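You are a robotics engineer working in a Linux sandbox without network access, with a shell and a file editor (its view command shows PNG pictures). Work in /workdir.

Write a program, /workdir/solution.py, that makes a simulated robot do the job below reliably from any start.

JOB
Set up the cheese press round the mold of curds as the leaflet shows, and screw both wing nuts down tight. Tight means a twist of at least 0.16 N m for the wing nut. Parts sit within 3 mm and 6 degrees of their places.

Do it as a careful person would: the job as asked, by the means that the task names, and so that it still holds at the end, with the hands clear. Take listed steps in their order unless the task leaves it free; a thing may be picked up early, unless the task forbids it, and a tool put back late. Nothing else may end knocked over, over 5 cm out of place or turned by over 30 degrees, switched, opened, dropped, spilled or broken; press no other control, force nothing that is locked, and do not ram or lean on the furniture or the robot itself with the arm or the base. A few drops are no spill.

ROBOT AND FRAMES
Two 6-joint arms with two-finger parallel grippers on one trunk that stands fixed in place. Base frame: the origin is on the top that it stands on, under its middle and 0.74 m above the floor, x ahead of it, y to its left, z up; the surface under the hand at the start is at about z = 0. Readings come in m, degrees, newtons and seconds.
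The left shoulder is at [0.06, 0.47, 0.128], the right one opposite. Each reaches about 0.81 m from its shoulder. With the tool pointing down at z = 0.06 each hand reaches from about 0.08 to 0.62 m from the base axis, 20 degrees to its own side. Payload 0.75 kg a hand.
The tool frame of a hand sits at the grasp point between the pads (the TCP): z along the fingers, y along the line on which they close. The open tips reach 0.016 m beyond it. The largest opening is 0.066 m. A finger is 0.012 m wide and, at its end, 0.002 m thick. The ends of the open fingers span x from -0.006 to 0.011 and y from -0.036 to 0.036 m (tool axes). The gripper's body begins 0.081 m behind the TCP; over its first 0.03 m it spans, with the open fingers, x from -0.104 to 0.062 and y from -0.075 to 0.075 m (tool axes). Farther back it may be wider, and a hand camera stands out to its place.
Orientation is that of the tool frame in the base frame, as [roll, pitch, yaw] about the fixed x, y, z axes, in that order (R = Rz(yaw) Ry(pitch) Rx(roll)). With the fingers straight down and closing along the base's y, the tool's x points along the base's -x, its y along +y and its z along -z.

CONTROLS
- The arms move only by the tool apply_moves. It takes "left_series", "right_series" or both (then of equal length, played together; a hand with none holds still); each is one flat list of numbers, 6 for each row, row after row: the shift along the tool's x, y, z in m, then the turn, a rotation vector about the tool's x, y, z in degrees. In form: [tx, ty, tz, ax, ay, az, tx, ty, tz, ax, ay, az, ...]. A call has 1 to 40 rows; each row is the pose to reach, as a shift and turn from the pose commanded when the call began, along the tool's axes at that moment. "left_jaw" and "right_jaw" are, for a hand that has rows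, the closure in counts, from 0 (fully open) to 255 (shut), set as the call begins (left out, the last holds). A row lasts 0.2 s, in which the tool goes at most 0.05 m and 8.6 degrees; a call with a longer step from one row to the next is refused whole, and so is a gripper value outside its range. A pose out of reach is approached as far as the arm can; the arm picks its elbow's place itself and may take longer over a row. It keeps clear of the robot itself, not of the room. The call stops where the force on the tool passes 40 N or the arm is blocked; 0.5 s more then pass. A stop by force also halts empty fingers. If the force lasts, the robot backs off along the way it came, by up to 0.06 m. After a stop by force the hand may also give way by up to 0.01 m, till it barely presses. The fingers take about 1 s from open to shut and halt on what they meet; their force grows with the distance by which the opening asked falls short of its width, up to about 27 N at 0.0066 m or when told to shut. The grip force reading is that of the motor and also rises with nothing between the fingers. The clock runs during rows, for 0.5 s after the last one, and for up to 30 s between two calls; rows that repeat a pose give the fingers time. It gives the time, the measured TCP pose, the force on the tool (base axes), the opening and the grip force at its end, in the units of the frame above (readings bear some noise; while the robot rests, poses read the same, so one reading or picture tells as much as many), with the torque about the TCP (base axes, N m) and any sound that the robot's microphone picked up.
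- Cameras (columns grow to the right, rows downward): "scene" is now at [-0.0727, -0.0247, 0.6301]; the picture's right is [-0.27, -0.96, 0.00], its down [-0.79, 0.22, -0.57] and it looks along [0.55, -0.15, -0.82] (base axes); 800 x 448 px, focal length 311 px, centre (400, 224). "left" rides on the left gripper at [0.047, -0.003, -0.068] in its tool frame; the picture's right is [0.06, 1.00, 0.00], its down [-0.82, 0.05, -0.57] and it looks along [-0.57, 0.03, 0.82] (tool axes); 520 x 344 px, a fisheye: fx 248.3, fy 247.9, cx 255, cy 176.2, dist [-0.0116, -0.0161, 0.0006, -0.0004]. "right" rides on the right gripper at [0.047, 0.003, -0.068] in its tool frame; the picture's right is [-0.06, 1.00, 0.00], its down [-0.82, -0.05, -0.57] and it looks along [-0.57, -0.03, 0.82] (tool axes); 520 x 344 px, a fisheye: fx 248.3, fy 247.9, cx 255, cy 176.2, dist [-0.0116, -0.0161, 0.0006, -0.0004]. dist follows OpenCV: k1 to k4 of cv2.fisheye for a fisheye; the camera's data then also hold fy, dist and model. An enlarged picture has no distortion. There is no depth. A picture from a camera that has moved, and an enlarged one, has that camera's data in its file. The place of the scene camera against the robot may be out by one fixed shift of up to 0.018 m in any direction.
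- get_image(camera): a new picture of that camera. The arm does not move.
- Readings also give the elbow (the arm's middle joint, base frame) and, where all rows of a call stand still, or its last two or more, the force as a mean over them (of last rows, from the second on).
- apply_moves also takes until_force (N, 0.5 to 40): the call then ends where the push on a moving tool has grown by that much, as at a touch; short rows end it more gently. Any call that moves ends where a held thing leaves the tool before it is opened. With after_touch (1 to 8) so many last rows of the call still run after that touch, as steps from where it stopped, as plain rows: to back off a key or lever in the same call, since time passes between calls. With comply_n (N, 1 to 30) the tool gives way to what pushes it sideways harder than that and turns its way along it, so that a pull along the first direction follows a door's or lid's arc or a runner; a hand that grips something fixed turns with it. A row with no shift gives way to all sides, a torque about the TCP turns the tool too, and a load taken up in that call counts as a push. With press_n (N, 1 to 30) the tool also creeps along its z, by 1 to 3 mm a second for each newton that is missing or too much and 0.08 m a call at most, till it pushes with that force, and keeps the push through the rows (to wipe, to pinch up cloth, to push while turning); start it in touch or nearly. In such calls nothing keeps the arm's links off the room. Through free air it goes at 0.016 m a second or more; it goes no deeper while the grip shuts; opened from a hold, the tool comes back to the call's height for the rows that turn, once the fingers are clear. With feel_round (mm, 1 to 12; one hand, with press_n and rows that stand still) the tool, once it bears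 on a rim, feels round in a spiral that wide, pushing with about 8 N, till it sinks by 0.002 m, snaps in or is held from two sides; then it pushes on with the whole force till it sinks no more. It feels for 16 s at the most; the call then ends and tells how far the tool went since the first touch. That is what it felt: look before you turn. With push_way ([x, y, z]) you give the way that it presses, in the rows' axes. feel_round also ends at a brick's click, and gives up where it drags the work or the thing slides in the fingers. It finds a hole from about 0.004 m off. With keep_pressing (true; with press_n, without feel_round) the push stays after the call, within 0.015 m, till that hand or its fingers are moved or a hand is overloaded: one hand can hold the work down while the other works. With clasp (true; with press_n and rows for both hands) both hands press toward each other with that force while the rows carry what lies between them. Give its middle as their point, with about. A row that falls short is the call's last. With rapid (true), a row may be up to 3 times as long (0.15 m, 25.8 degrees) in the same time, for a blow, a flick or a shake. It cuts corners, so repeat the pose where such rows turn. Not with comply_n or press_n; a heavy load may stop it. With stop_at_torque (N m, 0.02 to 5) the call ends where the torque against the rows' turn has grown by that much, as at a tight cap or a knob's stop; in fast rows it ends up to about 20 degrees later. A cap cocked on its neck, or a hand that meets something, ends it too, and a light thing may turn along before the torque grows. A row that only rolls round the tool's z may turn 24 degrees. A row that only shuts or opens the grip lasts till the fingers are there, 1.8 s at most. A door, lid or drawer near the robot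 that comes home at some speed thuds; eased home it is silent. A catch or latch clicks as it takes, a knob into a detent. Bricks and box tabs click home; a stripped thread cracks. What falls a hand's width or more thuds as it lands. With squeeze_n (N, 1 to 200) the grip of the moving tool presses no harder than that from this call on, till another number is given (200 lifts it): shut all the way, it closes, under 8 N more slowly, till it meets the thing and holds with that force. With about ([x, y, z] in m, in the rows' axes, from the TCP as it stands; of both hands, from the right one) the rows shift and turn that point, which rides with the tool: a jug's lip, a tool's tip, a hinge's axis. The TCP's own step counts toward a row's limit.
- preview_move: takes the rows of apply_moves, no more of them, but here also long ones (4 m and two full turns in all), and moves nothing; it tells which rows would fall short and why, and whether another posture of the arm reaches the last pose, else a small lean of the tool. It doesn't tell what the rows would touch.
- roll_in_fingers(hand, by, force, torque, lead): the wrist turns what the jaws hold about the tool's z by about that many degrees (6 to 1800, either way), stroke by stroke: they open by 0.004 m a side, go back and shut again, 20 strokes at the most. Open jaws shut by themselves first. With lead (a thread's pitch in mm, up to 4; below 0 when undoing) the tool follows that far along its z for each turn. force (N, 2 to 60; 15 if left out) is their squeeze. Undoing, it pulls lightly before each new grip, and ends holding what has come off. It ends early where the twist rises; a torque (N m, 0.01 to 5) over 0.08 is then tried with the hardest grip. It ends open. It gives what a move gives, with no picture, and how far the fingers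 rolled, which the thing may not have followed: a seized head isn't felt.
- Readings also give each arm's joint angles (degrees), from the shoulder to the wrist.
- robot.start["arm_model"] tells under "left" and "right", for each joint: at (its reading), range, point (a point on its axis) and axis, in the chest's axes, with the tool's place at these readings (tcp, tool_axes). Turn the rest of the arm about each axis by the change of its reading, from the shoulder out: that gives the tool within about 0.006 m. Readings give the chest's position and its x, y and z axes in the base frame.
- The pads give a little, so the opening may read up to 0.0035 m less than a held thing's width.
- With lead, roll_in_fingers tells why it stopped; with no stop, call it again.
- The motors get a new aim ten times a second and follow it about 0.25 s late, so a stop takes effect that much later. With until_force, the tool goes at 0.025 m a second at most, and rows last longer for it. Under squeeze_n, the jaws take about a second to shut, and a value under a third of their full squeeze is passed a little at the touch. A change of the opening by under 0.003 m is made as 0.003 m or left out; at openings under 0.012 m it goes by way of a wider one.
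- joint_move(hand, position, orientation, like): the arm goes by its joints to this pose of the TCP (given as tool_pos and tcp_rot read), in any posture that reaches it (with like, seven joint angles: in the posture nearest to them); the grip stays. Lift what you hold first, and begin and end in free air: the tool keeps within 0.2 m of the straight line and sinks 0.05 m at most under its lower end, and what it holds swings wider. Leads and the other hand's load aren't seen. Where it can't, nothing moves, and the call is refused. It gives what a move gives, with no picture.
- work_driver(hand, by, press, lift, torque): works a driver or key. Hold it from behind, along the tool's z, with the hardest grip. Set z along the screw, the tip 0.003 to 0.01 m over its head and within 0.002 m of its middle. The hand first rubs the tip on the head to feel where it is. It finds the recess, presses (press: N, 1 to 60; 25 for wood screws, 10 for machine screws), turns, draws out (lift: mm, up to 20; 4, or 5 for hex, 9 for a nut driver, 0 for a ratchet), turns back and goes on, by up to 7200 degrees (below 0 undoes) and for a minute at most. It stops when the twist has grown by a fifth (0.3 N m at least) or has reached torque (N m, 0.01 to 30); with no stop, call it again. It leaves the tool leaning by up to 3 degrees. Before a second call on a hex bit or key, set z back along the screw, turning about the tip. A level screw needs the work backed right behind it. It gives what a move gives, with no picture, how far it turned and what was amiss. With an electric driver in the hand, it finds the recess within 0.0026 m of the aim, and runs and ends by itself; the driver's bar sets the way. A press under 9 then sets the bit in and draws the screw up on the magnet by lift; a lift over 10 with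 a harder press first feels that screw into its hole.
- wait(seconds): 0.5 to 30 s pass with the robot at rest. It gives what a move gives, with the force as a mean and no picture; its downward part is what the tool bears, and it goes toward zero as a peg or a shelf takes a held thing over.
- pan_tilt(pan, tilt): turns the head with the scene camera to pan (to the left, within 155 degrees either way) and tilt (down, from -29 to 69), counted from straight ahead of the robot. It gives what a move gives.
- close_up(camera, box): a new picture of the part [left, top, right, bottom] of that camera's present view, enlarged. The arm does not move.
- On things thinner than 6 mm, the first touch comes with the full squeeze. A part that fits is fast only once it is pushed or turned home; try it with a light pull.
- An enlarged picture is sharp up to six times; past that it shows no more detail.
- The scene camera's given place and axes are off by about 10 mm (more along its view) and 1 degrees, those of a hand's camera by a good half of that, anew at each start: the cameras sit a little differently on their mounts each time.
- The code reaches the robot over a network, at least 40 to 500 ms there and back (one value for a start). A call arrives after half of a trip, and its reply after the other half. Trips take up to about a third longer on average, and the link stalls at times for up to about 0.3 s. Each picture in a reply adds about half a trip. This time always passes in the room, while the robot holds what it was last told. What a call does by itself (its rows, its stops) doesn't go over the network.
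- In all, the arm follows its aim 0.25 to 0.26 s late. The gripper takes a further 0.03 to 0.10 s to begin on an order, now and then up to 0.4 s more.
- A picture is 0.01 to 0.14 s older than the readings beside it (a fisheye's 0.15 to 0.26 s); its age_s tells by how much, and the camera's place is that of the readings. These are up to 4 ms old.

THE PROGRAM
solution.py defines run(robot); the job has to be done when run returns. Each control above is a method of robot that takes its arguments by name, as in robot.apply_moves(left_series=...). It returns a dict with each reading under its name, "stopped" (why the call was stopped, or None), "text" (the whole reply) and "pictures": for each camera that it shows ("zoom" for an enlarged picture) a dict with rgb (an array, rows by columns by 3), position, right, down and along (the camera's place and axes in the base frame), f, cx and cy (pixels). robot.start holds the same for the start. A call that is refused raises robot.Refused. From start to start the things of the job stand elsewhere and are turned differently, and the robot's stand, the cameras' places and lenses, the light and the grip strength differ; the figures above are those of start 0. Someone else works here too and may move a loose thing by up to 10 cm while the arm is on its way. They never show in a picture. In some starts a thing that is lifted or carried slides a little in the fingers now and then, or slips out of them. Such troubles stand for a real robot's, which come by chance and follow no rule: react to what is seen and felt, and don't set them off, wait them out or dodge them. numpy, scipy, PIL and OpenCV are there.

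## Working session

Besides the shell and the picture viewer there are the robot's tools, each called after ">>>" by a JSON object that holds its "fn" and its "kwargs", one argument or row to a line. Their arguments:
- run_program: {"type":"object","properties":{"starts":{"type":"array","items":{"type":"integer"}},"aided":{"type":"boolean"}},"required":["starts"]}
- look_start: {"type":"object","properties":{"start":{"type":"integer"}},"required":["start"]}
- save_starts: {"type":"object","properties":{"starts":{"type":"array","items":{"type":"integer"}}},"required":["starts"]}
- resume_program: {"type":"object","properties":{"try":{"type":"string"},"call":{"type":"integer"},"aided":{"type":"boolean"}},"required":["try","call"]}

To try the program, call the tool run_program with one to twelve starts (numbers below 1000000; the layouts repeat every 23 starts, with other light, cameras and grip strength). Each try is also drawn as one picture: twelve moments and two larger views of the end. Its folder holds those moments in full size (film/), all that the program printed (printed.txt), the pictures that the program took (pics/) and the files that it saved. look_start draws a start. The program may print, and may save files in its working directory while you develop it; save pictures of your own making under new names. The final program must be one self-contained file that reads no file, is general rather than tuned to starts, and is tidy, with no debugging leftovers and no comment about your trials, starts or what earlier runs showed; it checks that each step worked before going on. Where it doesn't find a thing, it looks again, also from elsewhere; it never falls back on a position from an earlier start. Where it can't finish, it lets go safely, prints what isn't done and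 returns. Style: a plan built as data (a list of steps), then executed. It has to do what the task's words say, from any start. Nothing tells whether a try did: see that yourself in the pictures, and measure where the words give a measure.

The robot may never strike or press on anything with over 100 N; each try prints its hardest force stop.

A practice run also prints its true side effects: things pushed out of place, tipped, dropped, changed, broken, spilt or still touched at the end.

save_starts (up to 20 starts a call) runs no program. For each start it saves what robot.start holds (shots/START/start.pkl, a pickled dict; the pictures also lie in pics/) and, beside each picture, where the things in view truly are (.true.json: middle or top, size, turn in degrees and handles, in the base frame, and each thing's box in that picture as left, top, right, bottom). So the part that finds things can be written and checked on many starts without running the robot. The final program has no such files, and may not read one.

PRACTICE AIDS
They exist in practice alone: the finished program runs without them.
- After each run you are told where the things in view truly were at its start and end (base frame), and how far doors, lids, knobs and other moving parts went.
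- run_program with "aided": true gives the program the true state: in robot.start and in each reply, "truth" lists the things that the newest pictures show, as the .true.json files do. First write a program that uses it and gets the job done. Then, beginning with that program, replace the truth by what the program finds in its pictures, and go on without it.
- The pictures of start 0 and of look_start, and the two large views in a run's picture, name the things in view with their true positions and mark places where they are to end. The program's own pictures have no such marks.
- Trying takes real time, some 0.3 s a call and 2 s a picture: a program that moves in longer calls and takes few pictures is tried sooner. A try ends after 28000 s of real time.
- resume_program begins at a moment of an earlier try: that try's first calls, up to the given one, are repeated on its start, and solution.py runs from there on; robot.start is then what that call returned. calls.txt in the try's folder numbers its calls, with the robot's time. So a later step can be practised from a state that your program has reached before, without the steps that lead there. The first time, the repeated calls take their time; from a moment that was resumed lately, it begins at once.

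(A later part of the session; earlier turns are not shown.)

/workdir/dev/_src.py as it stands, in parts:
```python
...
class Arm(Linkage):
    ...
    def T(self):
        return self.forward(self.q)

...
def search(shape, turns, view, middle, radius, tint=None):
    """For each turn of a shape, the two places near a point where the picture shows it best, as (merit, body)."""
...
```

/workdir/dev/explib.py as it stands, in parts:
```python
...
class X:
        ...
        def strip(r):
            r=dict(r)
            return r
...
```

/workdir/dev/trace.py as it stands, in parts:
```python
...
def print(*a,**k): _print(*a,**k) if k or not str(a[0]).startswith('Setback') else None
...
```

```bash
cd /workdir; grep -H RESULT runs/029_start*/trace.txt | sed 's/runs.029_start//; s/.trace.txt:/ /; s/RESULT //; s/the //g; s/\. */ /3g' > /tmp/res.txt; python3 - <<'E'
import re,collections,numpy as np,glob
R=[]
for f in glob.glob('/workdir/runs/029_start*/trace.txt'):
    s=f.split('start')[1].split('/')[0]
    for l in open(f):
        if 'RESULT' in l: R.append((s,l.strip().replace('RESULT ','')))
for fam in('W32','W45','W58','lay'):
    X=[(s,l) for s,l in R if ' '+fam in l]
    ok=[l for s,l in X if l.endswith('UP')]
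    g=np.array([[float(x) for x in m.groups()] for s,l in X if (m:=re.search(r'gap ([\d.]+) ang (-?\d+) off (-?\d+)',l))])
    print(fam,len(ok),len(X),'setbacks',sum('!!' in l for s,l in X),'gap/ang/off',np.percentile(g,[10,50,90],axis=0).T.round(1).tolist())
    for s,l in X:
        if (fam!='lay' and not l.endswith('UP')) or '!!' in l: print('   ',s,re.sub(r' +',' ',l).replace('the ','').replace('.]',']').replace('. ',' ')[:150])
E
```

```text
W32 30 45 setbacks 6 gap/ang/off [[9.9, 11.9, 13.1], [15.2, 24.0, 33.6], [-3.0, 2.0, 5.8]]
    4 [119] W32 r-18 lean 26/37 t30 gc0.2 gap 12.4 ang 31 off -4 at [18 4 18] !!e held thing left tool UP
    4 [264] W32 r19 lean 19/44 t30 gc0.0 gap 10.0 ang 19 off 7 at [16 -3 15] !!e held thing left tool t87
    4 [385] W32 r19 lean 27/37 t30 gc0.0 gap 12.0 ang 24 off -0 at [16 -1 13] gap 10.4 t92
    2 [191] W32 r19 lean 18/44 t30 gc0.0 gap 9.8 ang 18 off -0 at [16 -5 16] gap 9.6 t89
    2 [449] W32 r-19 lean 20/44 t30 gc0.0 gap 10.0 ang 15 off 6 at [16 4 16] !!part sits too crookedly in fingers t89
    2 [676] W32 r20 lean 21/44 t30 gc0.0 gap 10.4 ang 16 off -1 at [16 -4 14] gap 10.2 t90
    10 [118] W32 r19 lean 20/44 t30 gc0.0 gap 10.2 ang 17 off 4 at [16 -4 16] !!e held thing left tool t90
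    10 [197] W32 r-21 lean 33/31 t30 gc0.2 !!right arm cannot reach there t90
    6 [148] W32 r-19 lean 20/44 t30 gc0.0 gap 9.9 ang 18 off 5 at [16 5 15] gap 9.9 t93
    6 [261] W32 r-1 lean 21/44 t30 gc0.2 gap 10.2 ang 16 off 2 at [16 3 15] gap 10.2 t92
    3 [675] W32 r-19 lean 20/44 t30 gc0.2 gap 9.7 ang 20 off 6 at [15 2 16] gap 9.7 t90
    1 [83] W32 r1 lean 30/37 t30 gc0.2 !!fingers missed part t91
    0 [116] W32 r19 lean 19/44 t30 gc0.0 gap 10.8 ang 17 off 2 at [16 -1 15] gap 10.6 t92
    0 [444] W32 r-19 lean 25/37 t30 gc0.2 gap 9.9 ang 16 off 11 at [15 2 17] gap 10.1 t88
    5 [134] W32 r-18 lean 25/37 t30 gc0.2 gap 12.0 ang 25 off -0 at [16 1 13] gap 10.2 t89
    9 [547] W32 r-18 lean 19/44 t30 gc0.0 gap 10.6 ang 18 off 3 at [15 3 15] gap 10.6 t91
W45 30 50 setbacks 13 gap/ang/off [[8.8, 13.4, 13.9], [23.0, 43.0, 46.0], [-4.9, -1.0, 7.7]]
    4 [100] W45 r18 lean 13/53 t30 gc0.2 !!part is not seen in fingers t91
    4 [360] W45 r-18 lean 16/47 t30 gc0.0 gap 8.8 ang 59 off -20 at [20 3 14] gap 8.8 t92
    4 [480] W45 r-18 lean 22/42 t30 gc0.2 gap 8.8 ang 59 off -17 at [20 1 15] gap 8.8 t91
    4 [612] W45 r21 lean 17/47 t30 gc0.0 gap 8.8 ang 23 off 8 at [16 -7 14] !!e held thing left tool t90
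    2 [558] W45 r18 lean 16/47 t30 gc0.0 gap 8.8 ang 46 off -6 at [20 -0 15] gap 8.8 t91
    2 [746] W45 r19 lean 16/47 t30 gc0.0 !!fingers missed part t92
    10 [181] W45 r-18 lean 16/47 t30 gc0.2 !!right arm cannot reach there t90
    0 [201] W45 r1 lean 21/47 t30 gc0.2 gap 9.2 ang 17 off 9 at [17 0 17] !!part sits too crookedly in fingers t90
    0 [273] W45 r17 lean 15/47 t30 gc0.0 gap 13.8 ang 46 off -1 at [16 -2 15] gap 9.2 t92
    0 [415] W45 r-19 lean 16/47 t30 gc0.0 gap 8.5 ang 24 off 8 at [17 4 18] !!part sits too crookedly in fingers t90
    5 [98] W45 r2 lean 20/47 t30 gc0.2 gap 13.9 ang 45 off -2 at [16 -1 14] gap 9.7 t90
    5 [250] W45 r19 lean 23/42 t30 gc0.0 !!e held thing left tool t90
    7 [92] W45 r-1 lean 12/53 t30 gc0.2 !!fingers missed part t127
    7 [242] W45 r19 lean 22/42 t30 gc0.0 gap 11.8 ang 20 off 1 at [15 -1 12] gap 11.2 t93
    7 [413] W45 r-17 lean 16/47 t30 gc0.0 !!e held thing left tool t91
    7 [645] W45 r18 lean 21/42 t30 gc0.0 !!fingers missed part UP
    7 [755] W45 r-18 lean 22/42 t30 gc0.0 !!fingers missed part t91
    13 [564] W45 r18 lean 16/47 t30 gc0.0 gap 13.8 ang 45 off -0 at [15 3 13] gap 9.0 t92
    9 [115] W45 r-18 lean 22/42 t30 gc0.2 gap 13.5 ang 43 off -0 at [15 1 14] !!right hand is held back t90
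    9 [614] W45 r-18 lean 16/47 t30 gc0.0 gap 8.6 ang 63 off -24 at [20 2 13] gap 8.6 t91
    15 [665] W45 r18 lean 14/47 t30 gc0.0 gap 13.6 ang 45 off -0 at [15 -3 13] !!part sits too crookedly in fingers t91
W58 38 46 setbacks 6 gap/ang/off [[14.3, 14.5, 14.6], [56.0, 58.0, 59.0], [-2.0, 0.0, 2.0]]
    4 [588] W58 r18 lean 12/51 t30 gc0.0 gap 14.4 ang 55 off -1 at [15 -4 14] !!part sits too crookedly in fingers t91
    3 [696] W58 r-19 lean 17/49 t30 gc0.2 gap 14.4 ang 55 off 0 at [17 2 15] gap 8.6 t89
    1 [113] W58 r-19 lean 12/55 t30 gc0.2 gap 14.5 ang 56 off -0 at [17 -1 15] !!e held thing left tool t90
    5 [153] W58 r19 lean 12/55 t30 gc0.2 gap 14.6 ang 60 off 0 at [18 1 15] !!e held thing left tool t92
    7 [339] W58 r-18 lean 18/49 t30 gc0.0 gap 14.4 ang 59 off -2 at [17 2 15] !!e held thing left tool t91
    7 [693] W58 r-19 lean 19/49 t30 gc0.0 gap 14.4 ang 56 off -1 at [17 1 15] !!e held thing left tool t91
    9 [185] W58 r-19 lean 14/51 t30 gc0.2 gap 14.2 ang 56 off -2 at [18 -1 16] gap 8.9 t91
    15 [89] W58 r1 lean 21/51 t30 gc0.2 gap 14.3 ang 59 off 2 at [15 -0 15] gap 14.0 t90
    15 [602] W58 r-18 lean 11/51 t30 gc0.2 gap 14.3 ang 56 off 2 at [16 1 15] !!e held thing left tool UP
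lay 44 139 setbacks 61 gap/ang/off [[12.1, 40.9, 41.0], [-1.0, 1.0, 24.0], [-5.0, 0.0, 1.0]]
    4 [192] lay r-1 lean 57/40 t90 gc1.4 !!fingers missed part t91
    4 [430] lay r-1 lean 56/40 t90 gc1.4 !!fingers missed part UP
    4 [520] lay r-5 lean 54/40 t90 gc1.4 !!e held thing left tool UP
    4 [701] lay r-0 lean 45/45 t90 gc0.4 !!s are from after stop) UP
    4 [716] lay r-0 lean 43/45 t90 gc0.4 !!right hand is held back UP
    4 [732] lay r1 lean 45/45 t90 gc0.4 !!s are from after stop) UP
    4 [747] lay r0 lean 47/45 t90 gc0.4 !!s are from after stop) UP
    2 [85] lay r-0 lean 19/30 t90 gc1.4 !!fingers missed part t87
    2 [169] lay r-1 lean 42/45 t90 gc0.4 gap 40.8 ang 1 off -2 at [ 0 1 14] gap 41.0 !!right arm cannot reach there t90
    2 [252] lay r-1 lean 45/45 t90 gc0.4 gap 40.8 ang 2 off -2 at [ 0 1 16] !!part sits too crookedly in fingers UP
    2 [264] lay r0 lean 45/45 t90 gc0.4 !!part has been moved UP
    2 [515] lay r2 lean 46/45 t90 gc0.4 gap 41.0 ang 3 off 0 at [ 0 -1 16] !!part sits too crookedly in fingers UP
    2 [628] lay r0 lean 44/45 t90 gc0.4 gap 40.8 ang 1 off -9 at [ 0 1 17] !!part sits too crookedly in fingers UP
    10 [166] lay r-1 lean 56/40 t90 gc1.4 !!fingers missed part t92
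    10 [264] lay r-3 lean 52/38 t90 gc0.4 gap 41.2 ang -2 off -4 at [ 0 -2 16] !!part sits too crookedly in fingers UP
    10 [336] lay r1 lean 56/40 t90 gc1.2 !!fingers missed part UP
    10 [365] lay r-0 lean 57/40 t90 gc1.4 !!fingers missed part UP
    10 [405] lay r-1 lean 52/38 t90 gc0.4 gap 41.0 ang -1 off -1 at [ 0 -1 15] !!part sits too crookedly in fingers UP
    10 [421] lay r0 lean 53/38 t90 gc0.4 !!part has been moved UP
    10 [463] lay r1 lean 53/38 t90 gc0.4 gap 41.0 ang 1 off -4 at [ 0 -3 15] !!part sits too crookedly in fingers UP
    10 [503] lay r0 lean 53/38 t90 gc0.4 gap 41.0 ang -1 off -2 at [ 0 -1 17] !!part sits too crookedly in fingers UP
    10 [530] lay r0 lean 53/38 t90 gc0.4 gap 41.0 ang -0 off -2 at [ 0 2 15] gap 41.0 !!right arm cannot reach there t91
    10 [570] lay r3 lean 55/40 t90 gc1.2 !!fingers missed part UP
    10 [635] lay r1 lean 53/38 t90 gc1.0 gap 41.0 ang 2 off 1 at [ 0 2 16] !!e held thing left tool t92
    10 [681] lay r0 lean 57/40 t90 gc1.4 !!fingers missed part UP
    6 [237] lay r-1 lean 54/40 t90 gc1.4 !!fingers missed part t92
    6 [406] lay r2 lean 44/45 t90 gc0.4 !!right hand is held back UP
    6 [533] lay r-1 lean 53/38 t90 gc4.0 !!fingers missed part UP
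    3 [86] lay r-18 lean 12/30 t90 gc1.0 !!right arm cannot reach there t91
    3 [110] lay r-19 lean 11/30 t90 gc1.0 !!right arm cannot reach there t91
    3 [215] lay r-0 lean 56/40 t90 gc1.4 !!fingers missed part UP
    3 [280] lay r0 lean 44/45 t90 gc0.4 !!right hand is held back UP
    3 [295] lay r-1 lean 45/45 t90 gc0.4 !!right hand is held back UP
    3 [314] lay r0 lean 57/40 t90 gc1.4 !!fingers missed part UP
    3 [355] lay r3 lean 52/38 t90 gc0.4 gap 41.0 ang -1 off -8 at [-0 -1 15] !!part sits too crookedly in fingers UP
    3 [522] lay r0 lean 53/38 t90 gc4.0 !!e held thing left tool UP
    3 [588] lay r0 lean 53/38 t90 gc0.4 gap 40.7 ang 1 off -3 at [-0 -1 14] !!part sits too crookedly in fingers UP
    3 [628] lay r-4 lean 54/38 t90 gc0.8 gap 41.0 ang 5 off 2 at [ 0 -1 13] !!part sits too crookedly in fingers UP
    1 [177] lay r-0 lean 57/40 t90 gc1.4 gap 8.8 ang 20 off 5 at [20 -1 22] !!part sits too crookedly in fingers UP
    1 [190] lay r-0 lean 46/45 t90 gc0.4 !!part has been moved UP
    1 [526] lay r-2 lean 54/40 t90 gc1.4 !!right arm cannot reach there UP
    1 [744] lay r-1 lean 53/40 t90 gc1.4 gap 9.0 ang 27 off -5 at [21 2 15] !!part sits too crookedly in fingers UP
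    0 [163] lay r-0 lean 57/40 t90 gc1.4 !!fingers missed part t91
    0 [344] lay r-2 lean 45/45 t90 gc0.4 gap 40.9 ang -1 off 1 at [ 0 1 18] !!part sits too crookedly in fingers UP
    0 [489] lay r-0 lean 54/40 t90 gc1.2 !!fingers missed part UP
    0 [661] lay r-1 lean 53/40 t90 gc1.4 !!e held thing left tool UP
    0 [751] lay r-0 lean 54/40 t90 gc1.4 gap 9.9 ang 23 off -0 at [20 -1 17] !!part sits too crookedly in fingers UP
    5 [232] lay r-1 lean 45/45 t90 gc0.4 gap 41.0 ang 1 off 1 at [ 0 1 16] gap 41.0 !!right arm cannot reach there t92
    5 [306] lay r1 lean 45/45 t90 gc0.4 gap 41.0 ang 1 off -3 at [ 0 -4 16] gap 41.0 !!right arm cannot reach there t92
    7 [473] lay r2 lean 52/38 t90 gc0.4 gap 41.0 ang 2 off -6 at [ 0 1 17] !!part sits too crookedly in fingers UP
    7 [512] lay r-4 lean 54/38 t90 gc0.4 gap 41.0 ang -3 off -9 at [ 0 1 16] !!part sits too crookedly in fingers UP
    7 [600] lay r0 lean 52/38 t90 gc0.4 gap 40.6 ang 0 off -9 at [ 0 1 17] !!part sits too crookedly in fingers UP
    7 [737] lay r2 lean 60/40 t90 gc1.4 gap 12.8 ang 35 off -5 at [18 1 18] !!e held thing left tool t91
    13 [156] lay r0 lean 56/40 t90 gc1.4 !!fingers missed part UP
    13 [440] lay r-0 lean 53/38 t90 gc0.4 gap 40.8 ang 0 off -3 at [ 0 3 16] gap 40.8 !!right arm cannot reach there t89
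    13 [612] lay r2 lean 56/40 t90 gc1.4 !!fingers missed part UP
    9 [228] lay r-1 lean 54/40 t90 gc1.2 !!fingers missed part t95
    15 [455] lay r-0 lean 45/45 t90 gc0.4 !!right arm cannot reach there UP
    15 [482] lay r-0 lean 46/45 t90 gc0.4 gap 40.9 ang 0 off -1 at [ 0 2 15] gap 40.9 !!right arm cannot reach there t91
    15 [715] lay r1 lean 45/45 t90 gc0.4 gap 40.9 ang 1 off -4 at [ 0 -3 17] gap 40.9 !!right arm cannot reach there t91
    15 [753] lay r0 lean 57/40 t90 gc1.4 !!fingers missed part UP
```

```bash
cd /workdir; ls; wc -l src/*; ls runs | tail -20
```

```text
dev
pics
runs
shots
solution.py
src
start0
   93 src/a_math.py
  101 src/b_view.py
  155 src/c_shape.py
   52 src/c_things.py
   91 src/c_zkinds.py
  182 src/d_arm.py
  155 src/e_motion.py
   76 src/f_fit.py
   93 src/f_search.py
  104 src/g_calibrate.py
  228 src/h_bench.py
  257 src/i_handle.py
  240 src/k_plan.py
 1827 total
026_start4
027_start4
028_start0
028_start16
028_start19
028_start2
028_start3
028_start8
029_start0
029_start1
029_start10
029_start13
029_start15
029_start2
029_start3
029_start4
029_start5
029_start6
029_start7
029_start9
```

```bash
cd /workdir; cat src/a_math* src/b_view* src/c_shape*
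```

```text
"""Sets up the cheese press as its leaflet shows and screws both wing nuts tight.

The joint readings are some degrees off, so the arms and the cameras are first calibrated on the
press itself. Each part is then found in the pictures, stood upright if it lies, measured in the
fingers, lowered onto its place and checked there. Lengths are in metres, angles in radians, and a
pose is a 4 x 4 matrix in the base frame.
"""
import collections
import copy
import itertools

import cv2
import numpy as np
from scipy.optimize import least_squares
from scipy.sparse.csgraph import dijkstra
from scipy.spatial import ConvexHull
from scipy.spatial.transform import Rotation

MM = 1e-3
DEG = np.pi / 180
UNITS = np.array([MM] * 3 + [DEG] * 3)
UP = np.array([0.0, 0.0, 1.0])


class Setback(Exception):
    """An attempt did not work; the step may be tried again."""


# ---------------------------------------------------------------- poses

def unit(v):
    v = np.asarray(v, float)
    return v / (np.linalg.norm(v, axis=-1, keepdims=True) + 1e-12)


def pose(rotation=np.eye(3), position=(0, 0, 0)):
    rotation, position = np.asarray(rotation, float), np.asarray(position, float)
    T = np.zeros(np.broadcast_shapes(rotation.shape[:-2], position.shape[:-1]) + (4, 4))
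    T[..., :3, :3], T[..., :3, 3], T[..., 3, 3] = rotation, position, 1
    return T


def shift(x=0.0, y=0.0, z=0.0):
    return pose(position=np.stack(np.broadcast_arrays(x, y, z), -1))


def turn(axis, angle):
    """The pose turned about 'x', 'y' or 'z'; the angle may be an array."""
    i, j = {'x': (1, 2), 'y': (2, 0), 'z': (0, 1)}[axis]
    T = np.tile(np.eye(4), np.shape(angle) + (1, 1))
    T[..., i, i] = T[..., j, j] = np.cos(angle)
    T[..., j, i], T[..., i, j] = np.sin(angle), -np.sin(angle)
    return T


def inverse(T):
    return np.linalg.inv(T)


def carry(T, points):
    """Points, given in the frame of a pose (or of each of several), in the frame around it."""
    return np.asarray(points) @ np.swapaxes(T[..., :3, :3], -1, -2) + (
        T[:3, 3] if T.ndim == 2 else T[..., None, :3, 3])


def nudged(T, step):
    """The pose shifted by step[:3] and turned about its own origin by step[3:]."""
    return pose(cv2.Rodrigues(np.array(step[3:], float))[0] @ T[:3, :3], T[:3, 3] + step[:3])


def difference(T, origin):
    """The step that nudges origin to T."""
    spin = Rotation.from_matrix(T[..., :3, :3] @ origin[:3, :3].T).as_rotvec()
    return np.concatenate([T[..., :3, 3] - origin[:3, 3], spin], -1)


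def facing(position, z, x):
    """The pose whose z axis is z and whose x axis is as near to x as it can be."""
    z = unit(z)
    y = unit(np.cross(z, x))
    return pose(np.stack([np.cross(y, z), y, z], -1), position)


def heading(T):
    return np.arctan2(T[1, 0], T[0, 0])


def tilt(T):
    return np.arccos(np.clip(T[2, 2], -1, 1))


def wrapped(angle, period=2 * np.pi):
    return (angle + period / 2) % period - period / 2


# ---------------------------------------------------------------- pictures

def sample(image, pixels):
    """The image's interpolated values at an array of (column, row) places."""
    flat = pixels.reshape(-1, 2).astype(np.float32)
    padded = np.concatenate([flat, np.zeros((1024 - len(flat) % 1024, 2), np.float32)])
    values = cv2.remap(image, padded.reshape(-1, 1024, 2), None, cv2.INTER_LINEAR,
                       borderMode=cv2.BORDER_REPLICATE)
    return values.reshape((-1,) + image.shape[2:])[:len(flat)].reshape(pixels.shape[:-1] + image.shape[2:])


def blurred(image, sigma):
    return cv2.GaussianBlur(image, (0, 0), sigma)


def peak(before, at, after):
    """Where the parabola through three neighbouring values has its top."""
    return np.clip(0.5 * (before - after) / np.minimum(before - 2 * at + after, -1e-9), -1, 1)


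def camera_pose(picture):
    axes = np.array([picture['right'], picture['down'], picture['along']], float).T
    return pose(Rotation.from_matrix(axes).as_matrix(), picture['position'])


def framed(pixels, low, high, least):
    """A box round the pixels, of some least size, within the corners low and high."""
    pixels = np.clip(pixels, low, high)
    half = np.maximum(np.ptp(pixels, axis=0), least) / 2
    middle = np.clip((pixels.min(0) + pixels.max(0)) / 2, low + half, high - half)
    return np.round([*(middle - half), *(middle + half)]).astype(int).tolist()


class View:
    """An undistorted picture with its camera's pose, the colour of white in it and the bodies that screen it."""

    def __init__(self, picture, T, white=None, screens=()):
        self.T, self.white, self.screens = T, white, screens
        self.f = float(picture['f'])
        self.centre = np.array([picture['cx'], picture['cy']], float) - 0.5
        self.rgb = blurred(np.asarray(picture['rgb'], np.float32), 0.7)
        self.size = np.array(self.rgb.shape[1::-1])

    @property
    def eye(self):
        return self.T[:3, 3]

    def project(self, points, T=None):
        T = self.T if T is None else T
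        local = (points - T[:3, 3]) @ T[:3, :3]
        return local[..., :2] / np.maximum(local[..., 2:], 1e-3) * self.f + self.centre

    def rays(self, pixels, T=None):
        T = self.T if T is None else T
        flat = (pixels - self.centre) / self.f
        return np.concatenate([flat, np.ones_like(flat[..., :1])], -1) @ T[:3, :3].T

    def on_level(self, pixels, z, T=None):
        """Where the pixels' rays meet the level z."""
        T = self.T if T is None else T
        rays = self.rays(pixels, T)
        return T[:3, 3] + rays * (z - T[2, 3]) / np.minimum(rays[..., 2:], -1e-3)

    def shows(self, points, border=2):
        pixels = self.project(points)
        return np.all((pixels > border) & (pixels < self.size - 1 - border), -1)

    def scale(self, point):
        """Pixels to the metre at a point."""
        return self.f / max((point - self.eye) @ self.T[:3, 2], 1e-3)

    def from_above(self, T, xs, ys):
        """The picture spread out on the x-y plane of a pose, x along its rows."""
        grid = np.stack(np.broadcast_arrays(xs[:, None], ys, 0.0), -1)
        points = carry(T, grid)
        return sample(self.rgb, self.project(points)) * self.shows(points)[..., None]

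    def across(self, points, tangents):
        """The pixels of points on lines, and the lines' normals in the picture."""
        pixels = self.project(points)
        along = unit(self.project(points + 0.1 * MM * tangents) - pixels)
        return pixels, np.stack([along[..., 1], -along[..., 0]], -1)

    def edges(self, points, tangents, reach):
        """The best edge within reach (pixels) of each point: its pixel, its normal and its contrast."""
        pixels, normals = self.across(points, tangents)
        steps = np.arange(-np.ceil(reach) - 1.5, np.ceil(reach) + 1.6, 0.5)
        sideways = normals[:, None, None, ::-1] * [1, -1] * np.arange(-2, 3)[:, None]
        strips = pixels[:, None, None] + normals[:, None, None] * steps[:, None, None] + sideways
        shades = sample(self.rgb, strips)
        slopes = (shades[:, 2:] - shades[:, :-2]) / (shades.mean((1, 2, 3), keepdims=True) + 30)
        steps = steps[1:-1]
        contrast = np.linalg.norm(slopes.mean(2), axis=-1) - 0.5 * np.linalg.norm(slopes.std(2), axis=-1)
        crest = np.zeros_like(contrast, bool)
        crest[:, 1:-1] = (contrast[:, 1:-1] >= contrast[:, :-2]) & (contrast[:, 1:-1] > contrast[:, 2:])
        merit = crest * np.sqrt(np.maximum(contrast, 0)) * np.exp(-0.7 * (steps / reach) ** 2)
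        i, k = np.arange(len(points)), np.clip(merit.argmax(1), 1, len(steps) - 2)
        offsets = steps[k] + 0.5 * peak(contrast[i, k - 1], contrast[i, k], contrast[i, k + 1])
        return pixels + normals * offsets[:, None], normals, contrast[i, k] * crest[i, k]


# ---------------------------------------------------------------- shapes

def outside(a, b):
    """The signed distance from a solid, given those from two square-meeting bounds of it."""
    return np.hypot(np.maximum(a, 0), np.maximum(b, 0)) + np.minimum(np.maximum(a, b), 0)


def line(a, b, spacing):
    """Points along a line, and their tangents."""
    a, b = np.asarray(a, float), np.asarray(b, float)
    count = max(1, int(np.linalg.norm(b - a) / spacing))
    return a + (b - a) * (np.arange(count)[:, None] + 0.5) / count, np.tile(unit(b - a), (count, 1))


def joined(pieces):
    return tuple(np.concatenate(column) for column in zip(*pieces))


class Tube:
    """An upright cylinder, with a bore if inner is not zero."""

    def __init__(self, inner, outer, bottom, top, at=(0, 0)):
        self.inner, self.outer, self.bottom, self.top = inner, outer, bottom, top
        self.at = np.array([*at, 0.0])

    def distance(self, points):
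        radius = np.hypot(points[..., 0] - self.at[0], points[..., 1] - self.at[1])
        sideways = np.maximum(radius - self.outer, self.inner - radius if self.inner else -np.inf)
        return outside(sideways, np.maximum(self.bottom - points[..., 2], points[..., 2] - self.top))

    def circle(self, radius, z, spacing):
        angles = np.linspace(0, 2 * np.pi, max(12, int(2 * np.pi * radius / spacing)), endpoint=False)
        spokes = np.stack([np.cos(angles), np.sin(angles), 0 * angles], -1)
        return self.at + radius * spokes + z * UP, np.cross(UP, spokes)

    def outline(self, eye, spacing):
        pieces = [self.circle(radius, z, spacing)
                  for radius in (self.inner, self.outer) if radius for z in (self.bottom, self.top)]
        toward = (eye - self.at) * [1, 1, 0]
        cosine = self.outer / max(np.linalg.norm(toward), 1e-9)
        for side in (-1, 1) if cosine < 1 else ():
            spoke = cosine * unit(toward) + side * np.sqrt(1 - cosine ** 2) * np.cross(UP, unit(toward))
            foot = self.at + self.outer * spoke
            pieces.append(line(foot + self.bottom * UP, foot + self.top * UP, spacing))
        return joined(pieces)

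    def skin(self, spacing):
        levels = np.linspace(self.bottom, self.top, 2 + int((self.top - self.bottom) / spacing))
        return np.concatenate([self.circle(self.outer, z, spacing)[0] for z in levels])


class Hull:
    """The convex solid round some corners, grown by a radius that rounds its edges."""

    def __init__(self, corners, rounding=0.0):
        hull = ConvexHull(corners)
        self.rounding, self.planes = rounding, np.unique(hull.equations.round(7), axis=0)
        self.edges = [(hull.points[np.delete(hull.simplices[i], k)], hull.equations[[i, j], :3])
                      for i, others in enumerate(hull.neighbors) for k, j in enumerate(others)
                      if i < j and hull.equations[i, :3] @ hull.equations[j, :3] < 0.98]

    def distance(self, points):
        heights = points @ self.planes[:, :3].T + self.planes[:, 3]
        if self.rounding:
            return np.linalg.norm(np.maximum(heights, 0), axis=-1) + np.minimum(heights.max(-1), 0) - self.rounding
        return heights.max(-1)

    def outline(self, eye, spacing):
        pieces = []
        for ends, normals in self.edges:
            fronts = normals @ (eye - ends[0]) > 0
            if fronts[0] != fronts[1] or (fronts[0] and not self.rounding):
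                aside = unit(np.cross(ends[1] - ends[0], eye - ends[0]))
                pieces.append(line(*(ends + self.rounding * aside * np.sign(aside @ normals.sum(0))), spacing))
        return joined(pieces)

    def skin(self, spacing):
        grown = [ends + self.rounding * normals.sum(0) for ends, normals in self.edges]
        return np.concatenate([line(*ends, spacing)[0] for ends in grown] + [np.unique(np.vstack(grown), axis=0)])


def corners(xs, ys, zs):
    return list(itertools.product(xs, ys, zs))


def block(length, width, bottom, top, rounding=0.0):
    xs, ys = np.outer([length / 2 - rounding, width / 2 - rounding], [-1, 1])
    return Hull(corners(xs, ys, (bottom + rounding, top - rounding)), rounding)


class Body:
    """Solids at a pose. Marks are solids that add edges but no bulk, such as holes."""

    def __init__(self, solids, marks=()):
        self.solids, self.marks, self.T = solids, marks, np.eye(4)
        self.rims = [solid.skin(0.01) for solid in solids]
        skin = np.concatenate(self.rims)
        self.middle, self.half = (skin.max(0) + skin.min(0)) / 2, np.ptp(skin, axis=0) / 2

    def at(self, T):
        moved = copy.copy(self)
        moved.T = T
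        return moved

    @property
    def centre(self):
        return carry(self.T, self.middle)

    @property
    def leads(self):
        """The points that have to hit their marks when the body is put in its place."""
        return carry(self.T, [mark.at for mark in self.marks] or [np.zeros(3)])

    def distance(self, points, exact_within=0.05):
        local = (points - self.T[:3, 3]) @ self.T[:3, :3]
        distance = (np.abs(local - self.middle) - self.half).max(-1)
        near = distance < exact_within
        if near.any():
            distance[near] = np.min([solid.distance(local[near]) for solid in self.solids], 0)
        return distance

    def skin(self, spacing):
        return carry(self.T, np.concatenate([solid.skin(spacing) for solid in self.solids]))

    def outline(self, eye, spacing, others=()):
        """Points and tangents of the edges that can be seen from the eye."""
        local_eye = carry(inverse(self.T), eye)
        points, tangents = joined([s.outline(local_eye, spacing) for s in (*self.solids, *self.marks)])
        points, tangents = carry(self.T, points), tangents @ self.T[:3, :3].T
        seen = ~hidden(points, eye, [self], -0.15 * MM)
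        seen[seen] = ~hidden(points[seen], eye, others, 0.0)
        return points[seen], tangents[seen]


def hidden(points, eye, bodies, margin):
    """Which of the points have one of the bodies between themselves and the eye."""
    rays, length = unit(eye - points), np.linalg.norm(eye - points, axis=-1)
    gone, blocked = np.full(len(points), 0.4 * MM), np.zeros(len(points), bool)
    active = np.arange(len(points) if len(bodies) else 0)
    for step in range(40):
        if not len(active):
            break
        ahead = points[active] + rays[active] * gone[active, None]
        room = np.min([body.distance(ahead, 5 * MM) for body in bodies], 0)
        blocked[active] = room < margin
        gone[active] += np.maximum(room, 0.6 * MM + 0.03 * MM * step)
        active = active[~blocked[active] & (gone[active] < length[active])]
    return blocked


def surroundings(body, margin):
    """The corners of a box round a body."""
    return carry(body.T, body.middle + np.array(corners(*[(-1, 1)] * 3)) * (body.half + margin))
```

```bash
cd /workdir; cat src/c_things* src/c_zkinds*
```

```text
# ---------------------------------------------------------------- the press, the room and the gripper

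SLAB = np.array([0.16, 0.25, 0.033])
ROD_SIDE, ROD_TOP = 0.1, 0.191
PRESS = Body([block(SLAB[0], SLAB[1], 0.003, SLAB[2], 0.003)]
             + [Tube(0, radius, bottom, top, (0, y)) for y in (-ROD_SIDE, ROD_SIDE)
                for radius, bottom, top in ((0.0039, SLAB[2], ROD_TOP - 2 * MM), (0.003, ROD_TOP - 2 * MM, ROD_TOP))])
LEAFLET = Body([Hull(corners((0.24, 0.42), (-0.3, 0.3), [0]) + corners((0.39, 0.42), (-0.3, 0.3), [0.27]))])
BOARD_TOP = 0.01
BOARD = Body([block(0.33, 0.28, 0, BOARD_TOP, 0.002)])
PEGS = Body([Tube(0, 0.004, BOARD_TOP, 0.018, (-0.115, y)) for y in (0.03, 0.09)])
TABLE = Body([block(3, 3, -0.1, 0)])
STAND = Body([Tube(0, 0.045, 0, 0.7)] + [Tube(0, radius, 0, top, (0.06, y)) for y in (-0.47, 0.47)
                                         for radius, top in ((0.095, 0.02), (0.07, 0.08))])
FOOT_ZONE = Body([block(0.22, 0.195, -0.25, -0.02, 0.063)])

OPENING, TIP = 0.066, 0.016
FINGER = np.array(corners((-0.006, 0.007), (0, 0.002), [TIP]) + corners((-0.012, 0.036), (0.002, 0.03), [-0.062]))
PALM = np.array([[x, y, -0.1, 0.022] for x in (-0.012, 0.016) for y in np.linspace(-0.056, 0.056, 5)]
                + [[0.05, 0, -0.078, 0.02], [-0.088, 0, -0.113, 0.029], [-0.055, 0, -0.125, 0.03],
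                   [0, 0, -0.145, 0.045], [0, 0, -0.2, 0.05]])
HAND = Body([Hull(corners((-0.11, 0.07), (-0.075, 0.075), (-0.2, -0.06)))])


def floors(bodies):
    """The table, and the boards among some bodies."""
    return [TABLE, *(body for body in bodies if body.solids is BOARD.solids)]


def fingers(gap):
    """The two fingers in the tool's frame."""
    return Body([Hull((FINGER + [0, gap / 2, 0]) * [1, side, 1]) for side in (-1, 1)])


# ---------------------------------------------------------------- the parts, each with its origin under its middle

def millimetres(*sizes):
    return np.array(sizes) * MM


WING = millimetres((7.5, 2.4), (20, 8.4), (21, 10.5), (20.7, 19.5), (19.2, 22.2), (16, 22.8), (13.4, 21.2), (7.8, 12.2))
PAN = Body([Tube(*millimetres(*ring)) for ring in ((66.8, 69.8, 0, 21.7), (0, 68, 0, 3.5), (50.8, 53, 3, 6.3), (53, 54.5, 3, 10))])
MOLD = Body([Tube(*millimetres(47.5, 50, 1, 85)), Tube(*millimetres(0, 47.5, 0, 50))])
FOLLOWER = Body([Tube(*millimetres(0, 46, 1.5, 10)), Tube(*millimetres(0, 12.5, 10, 31.5))])
PUSHER = Body([Tube(*millimetres(13.5, 20.85, 0.6, 23)), Tube(*millimetres(0, 20.85, 23, 49.2))])
BAR = Body([block(*millimetres(239.6, 35.55, 0.3, 19.7))],
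           [Tube(*millimetres(0, 5, 20, 20), (x, 0)) for x in (-ROD_SIDE, ROD_SIDE)])
COLLAR = Body([Tube(*millimetres(4.6, 10.95, 0.8, 13.2))])
NUT = Body([Tube(*millimetres(4.8, 8.9, 0.6, 12.4))]
           + [Hull([(side * x, y, z) for x, z in WING for y in millimetres(-1.8, 1.8)]) for side in (-1, 1)])


def turns(tilts, yaw_step, spins=(0,), yaw_range=360):
    """Turns of a part: spun about its axis, tilted, then turned about the upright; in degrees."""
    return [turn('z', yaw * DEG) @ turn('x', tilted * DEG) @ turn('z', spin * DEG)
            for tilted in tilts for yaw in range(0, yaw_range, yaw_step) for spin in spins]


def pinches(place, width, depths, leans, slacks=(14,)):
    """Grips about a pose on a part, closing along its y and leaning about it; in mm and degrees.

    The depth is how far the finger tips reach beyond that pose, the slack how much wider they open.
    """
    return [Grip(place @ turn('y', np.pi + lean * DEG) @ shift(z=depth * MM - TIP), width * MM,
                 (width + slack) * MM, (depths[0] - depth) / 10 + (slacks[0] - slack) / 10)
            for depth in depths for lean in leans for slack in slacks]


def wall_pinches(radius, top, width, depth):
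    return [grip for side in (-1, 1)
            for grip in pinches(shift(*millimetres(0, side * radius, top - depth + 7)), width, [7], range(-20, 21, 5))]


def scoops():
    """Grips on the wings of a nut that lie flat on something: the finger tips go right down to it."""
    grips = []
    for side, lean in itertools.product((-90, 90), np.arange(-37.5, 38, 7.5)):
        depth = (1.1 - 6.5 * abs(np.sin(lean * DEG))) / np.cos(lean * DEG)
        grips += pinches(WING_TIPS, 42, [depth], [side + lean], (14, 8))
    return [grip._replace(sink=2 * MM) for grip in grips]


def dearer(grips, cost):
    return [grip._replace(cost=grip.cost + cost) for grip in grips]


# A kind of part has: its shape and number, its tint, the turns in which it usually or seldom lies, the
# turns that leave it alike, how far it may shift in the fingers, grips to mount it and to turn it over,
# and the tilts from which it settles upright when it is let go.
Kind = collections.namedtuple('Kind', 'shape count tint usual odd symmetries play grips turning settling',
                              defaults=([], [0]))
Grip = collections.namedtuple('Grip', 'T width opening cost sink', defaults=(0.0,))
UPRIGHT, ROUND, TWO_WAYS = [np.eye(4)], turns([0], 10), turns([0], 180)
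SOME_LEAN, ANY_LEAN = np.arange(-30, 31, 7.5), np.arange(-180, 180, 7.5)
ALONG_X = turn('z', np.pi / 2)
WING_TIPS = shift(z=15 * MM) @ ALONG_X
HUB_FACES = [grip for side in (-1, 1) for grip in pinches(
    shift(z=6.5 * MM) @ turn('x', side * np.pi / 2), 13, [6, 3, 0, -2, -4], range(-40, 41, 10), (10, 6))]
ONE_WING = [grip for side in (-1, 1) for grip in pinches(
    shift(side * 17 * MM, 0, 15.5 * MM) @ turn('y', side * 32 * DEG) @ ALONG_X, 13, [5, 3, 1],
    [face + lean for face in (-90, 90) for lean in range(-40, 41, 10)], (10, 6))]
PLAY = (3, 0.7, 3, 3, 8, 3)
KINDS = {
    'pan': Kind(PAN, 1, 'plain', UPRIGHT, turns([7], 45), ROUND, (1.5, 0.4, 2, 0.4, 0.6, 3),
                wall_pinches(68.3, 22, 3, 15)),
    'mold': Kind(MOLD, 1, 'plain', UPRIGHT, turns([8], 45), ROUND, PLAY, wall_pinches(48.75, 85, 3, 24)),
    'follower': Kind(FOLLOWER, 1, 'yellow', UPRIGHT, turns([10], 45), ROUND, PLAY,
                     pinches(shift(z=23 * MM), 25, [8], SOME_LEAN)),
    'pusher': Kind(PUSHER, 1, 'wood', UPRIGHT + turns([90], 10), [turn('x', np.pi), *turns([20], 45)], ROUND, PLAY,
                   pinches(shift(z=32 * MM), 42, [12], SOME_LEAN, (16, 10)),
                   pinches(shift(z=28 * MM) @ ALONG_X, 42, [10, 6], ANY_LEAN, (16, 10)), [0, 10]),
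    'bar': Kind(BAR, 1, 'brown', turns([0], 4, yaw_range=180), [], TWO_WAYS, PLAY,
                pinches(shift(z=10 * MM), 36, [6, 4], range(-25, 26, 5), (16, 10))),
    'collar': Kind(COLLAR, 2, 'black', UPRIGHT + turns([45], 30) + turns([90], 30, yaw_range=180), turns([25, 65], 30),
                   ROUND + [shift(z=14 * MM) @ T for T in turns([180], 10)], PLAY,
                   pinches(shift(z=7 * MM), 22, [5, 3, 1], SOME_LEAN, (14, 8)),
                   pinches(shift(z=7 * MM) @ ALONG_X, 22, [5, 3, 1], ANY_LEAN, (14, 8)), [0, 15, 30]),
    'nut': Kind(NUT, 2, 'yellow', turns([0], 20, yaw_range=180) + turns([90, 135], 20),
                turns([25, 65, 115, 160], 20) + turns([90], 20, (-20, 20)), TWO_WAYS, (3, 1, 3, 9, 9, 9),
                pinches(shift(z=10 * MM), 18, [6, 4], [0], (14, 8)),
                pinches(WING_TIPS, 42, [7, 5, 3], ANY_LEAN, (14, 8)) + HUB_FACES + dearer(ONE_WING, 1)
                + dearer(scoops(), 4), [0, 15, -15, 30, -30]),
}


def name_of(body):
    return next(name for name, kind in KINDS.items() if kind.shape.solids is body.solids)


def kind_of(body):
    return KINDS[name_of(body)]


def upright(body):
    """The body in that of its like poses which has its top most nearly up."""
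    return body.at(max((body.T @ T for T in kind_of(body).symmetries), key=lambda T: round(T[2, 2], 6)))


def squared(body, level):
    """The body stood exactly upright on a level."""
    return body.at(shift(*body.T[:2, 3], level) @ turn('z', heading(body.T)))
```

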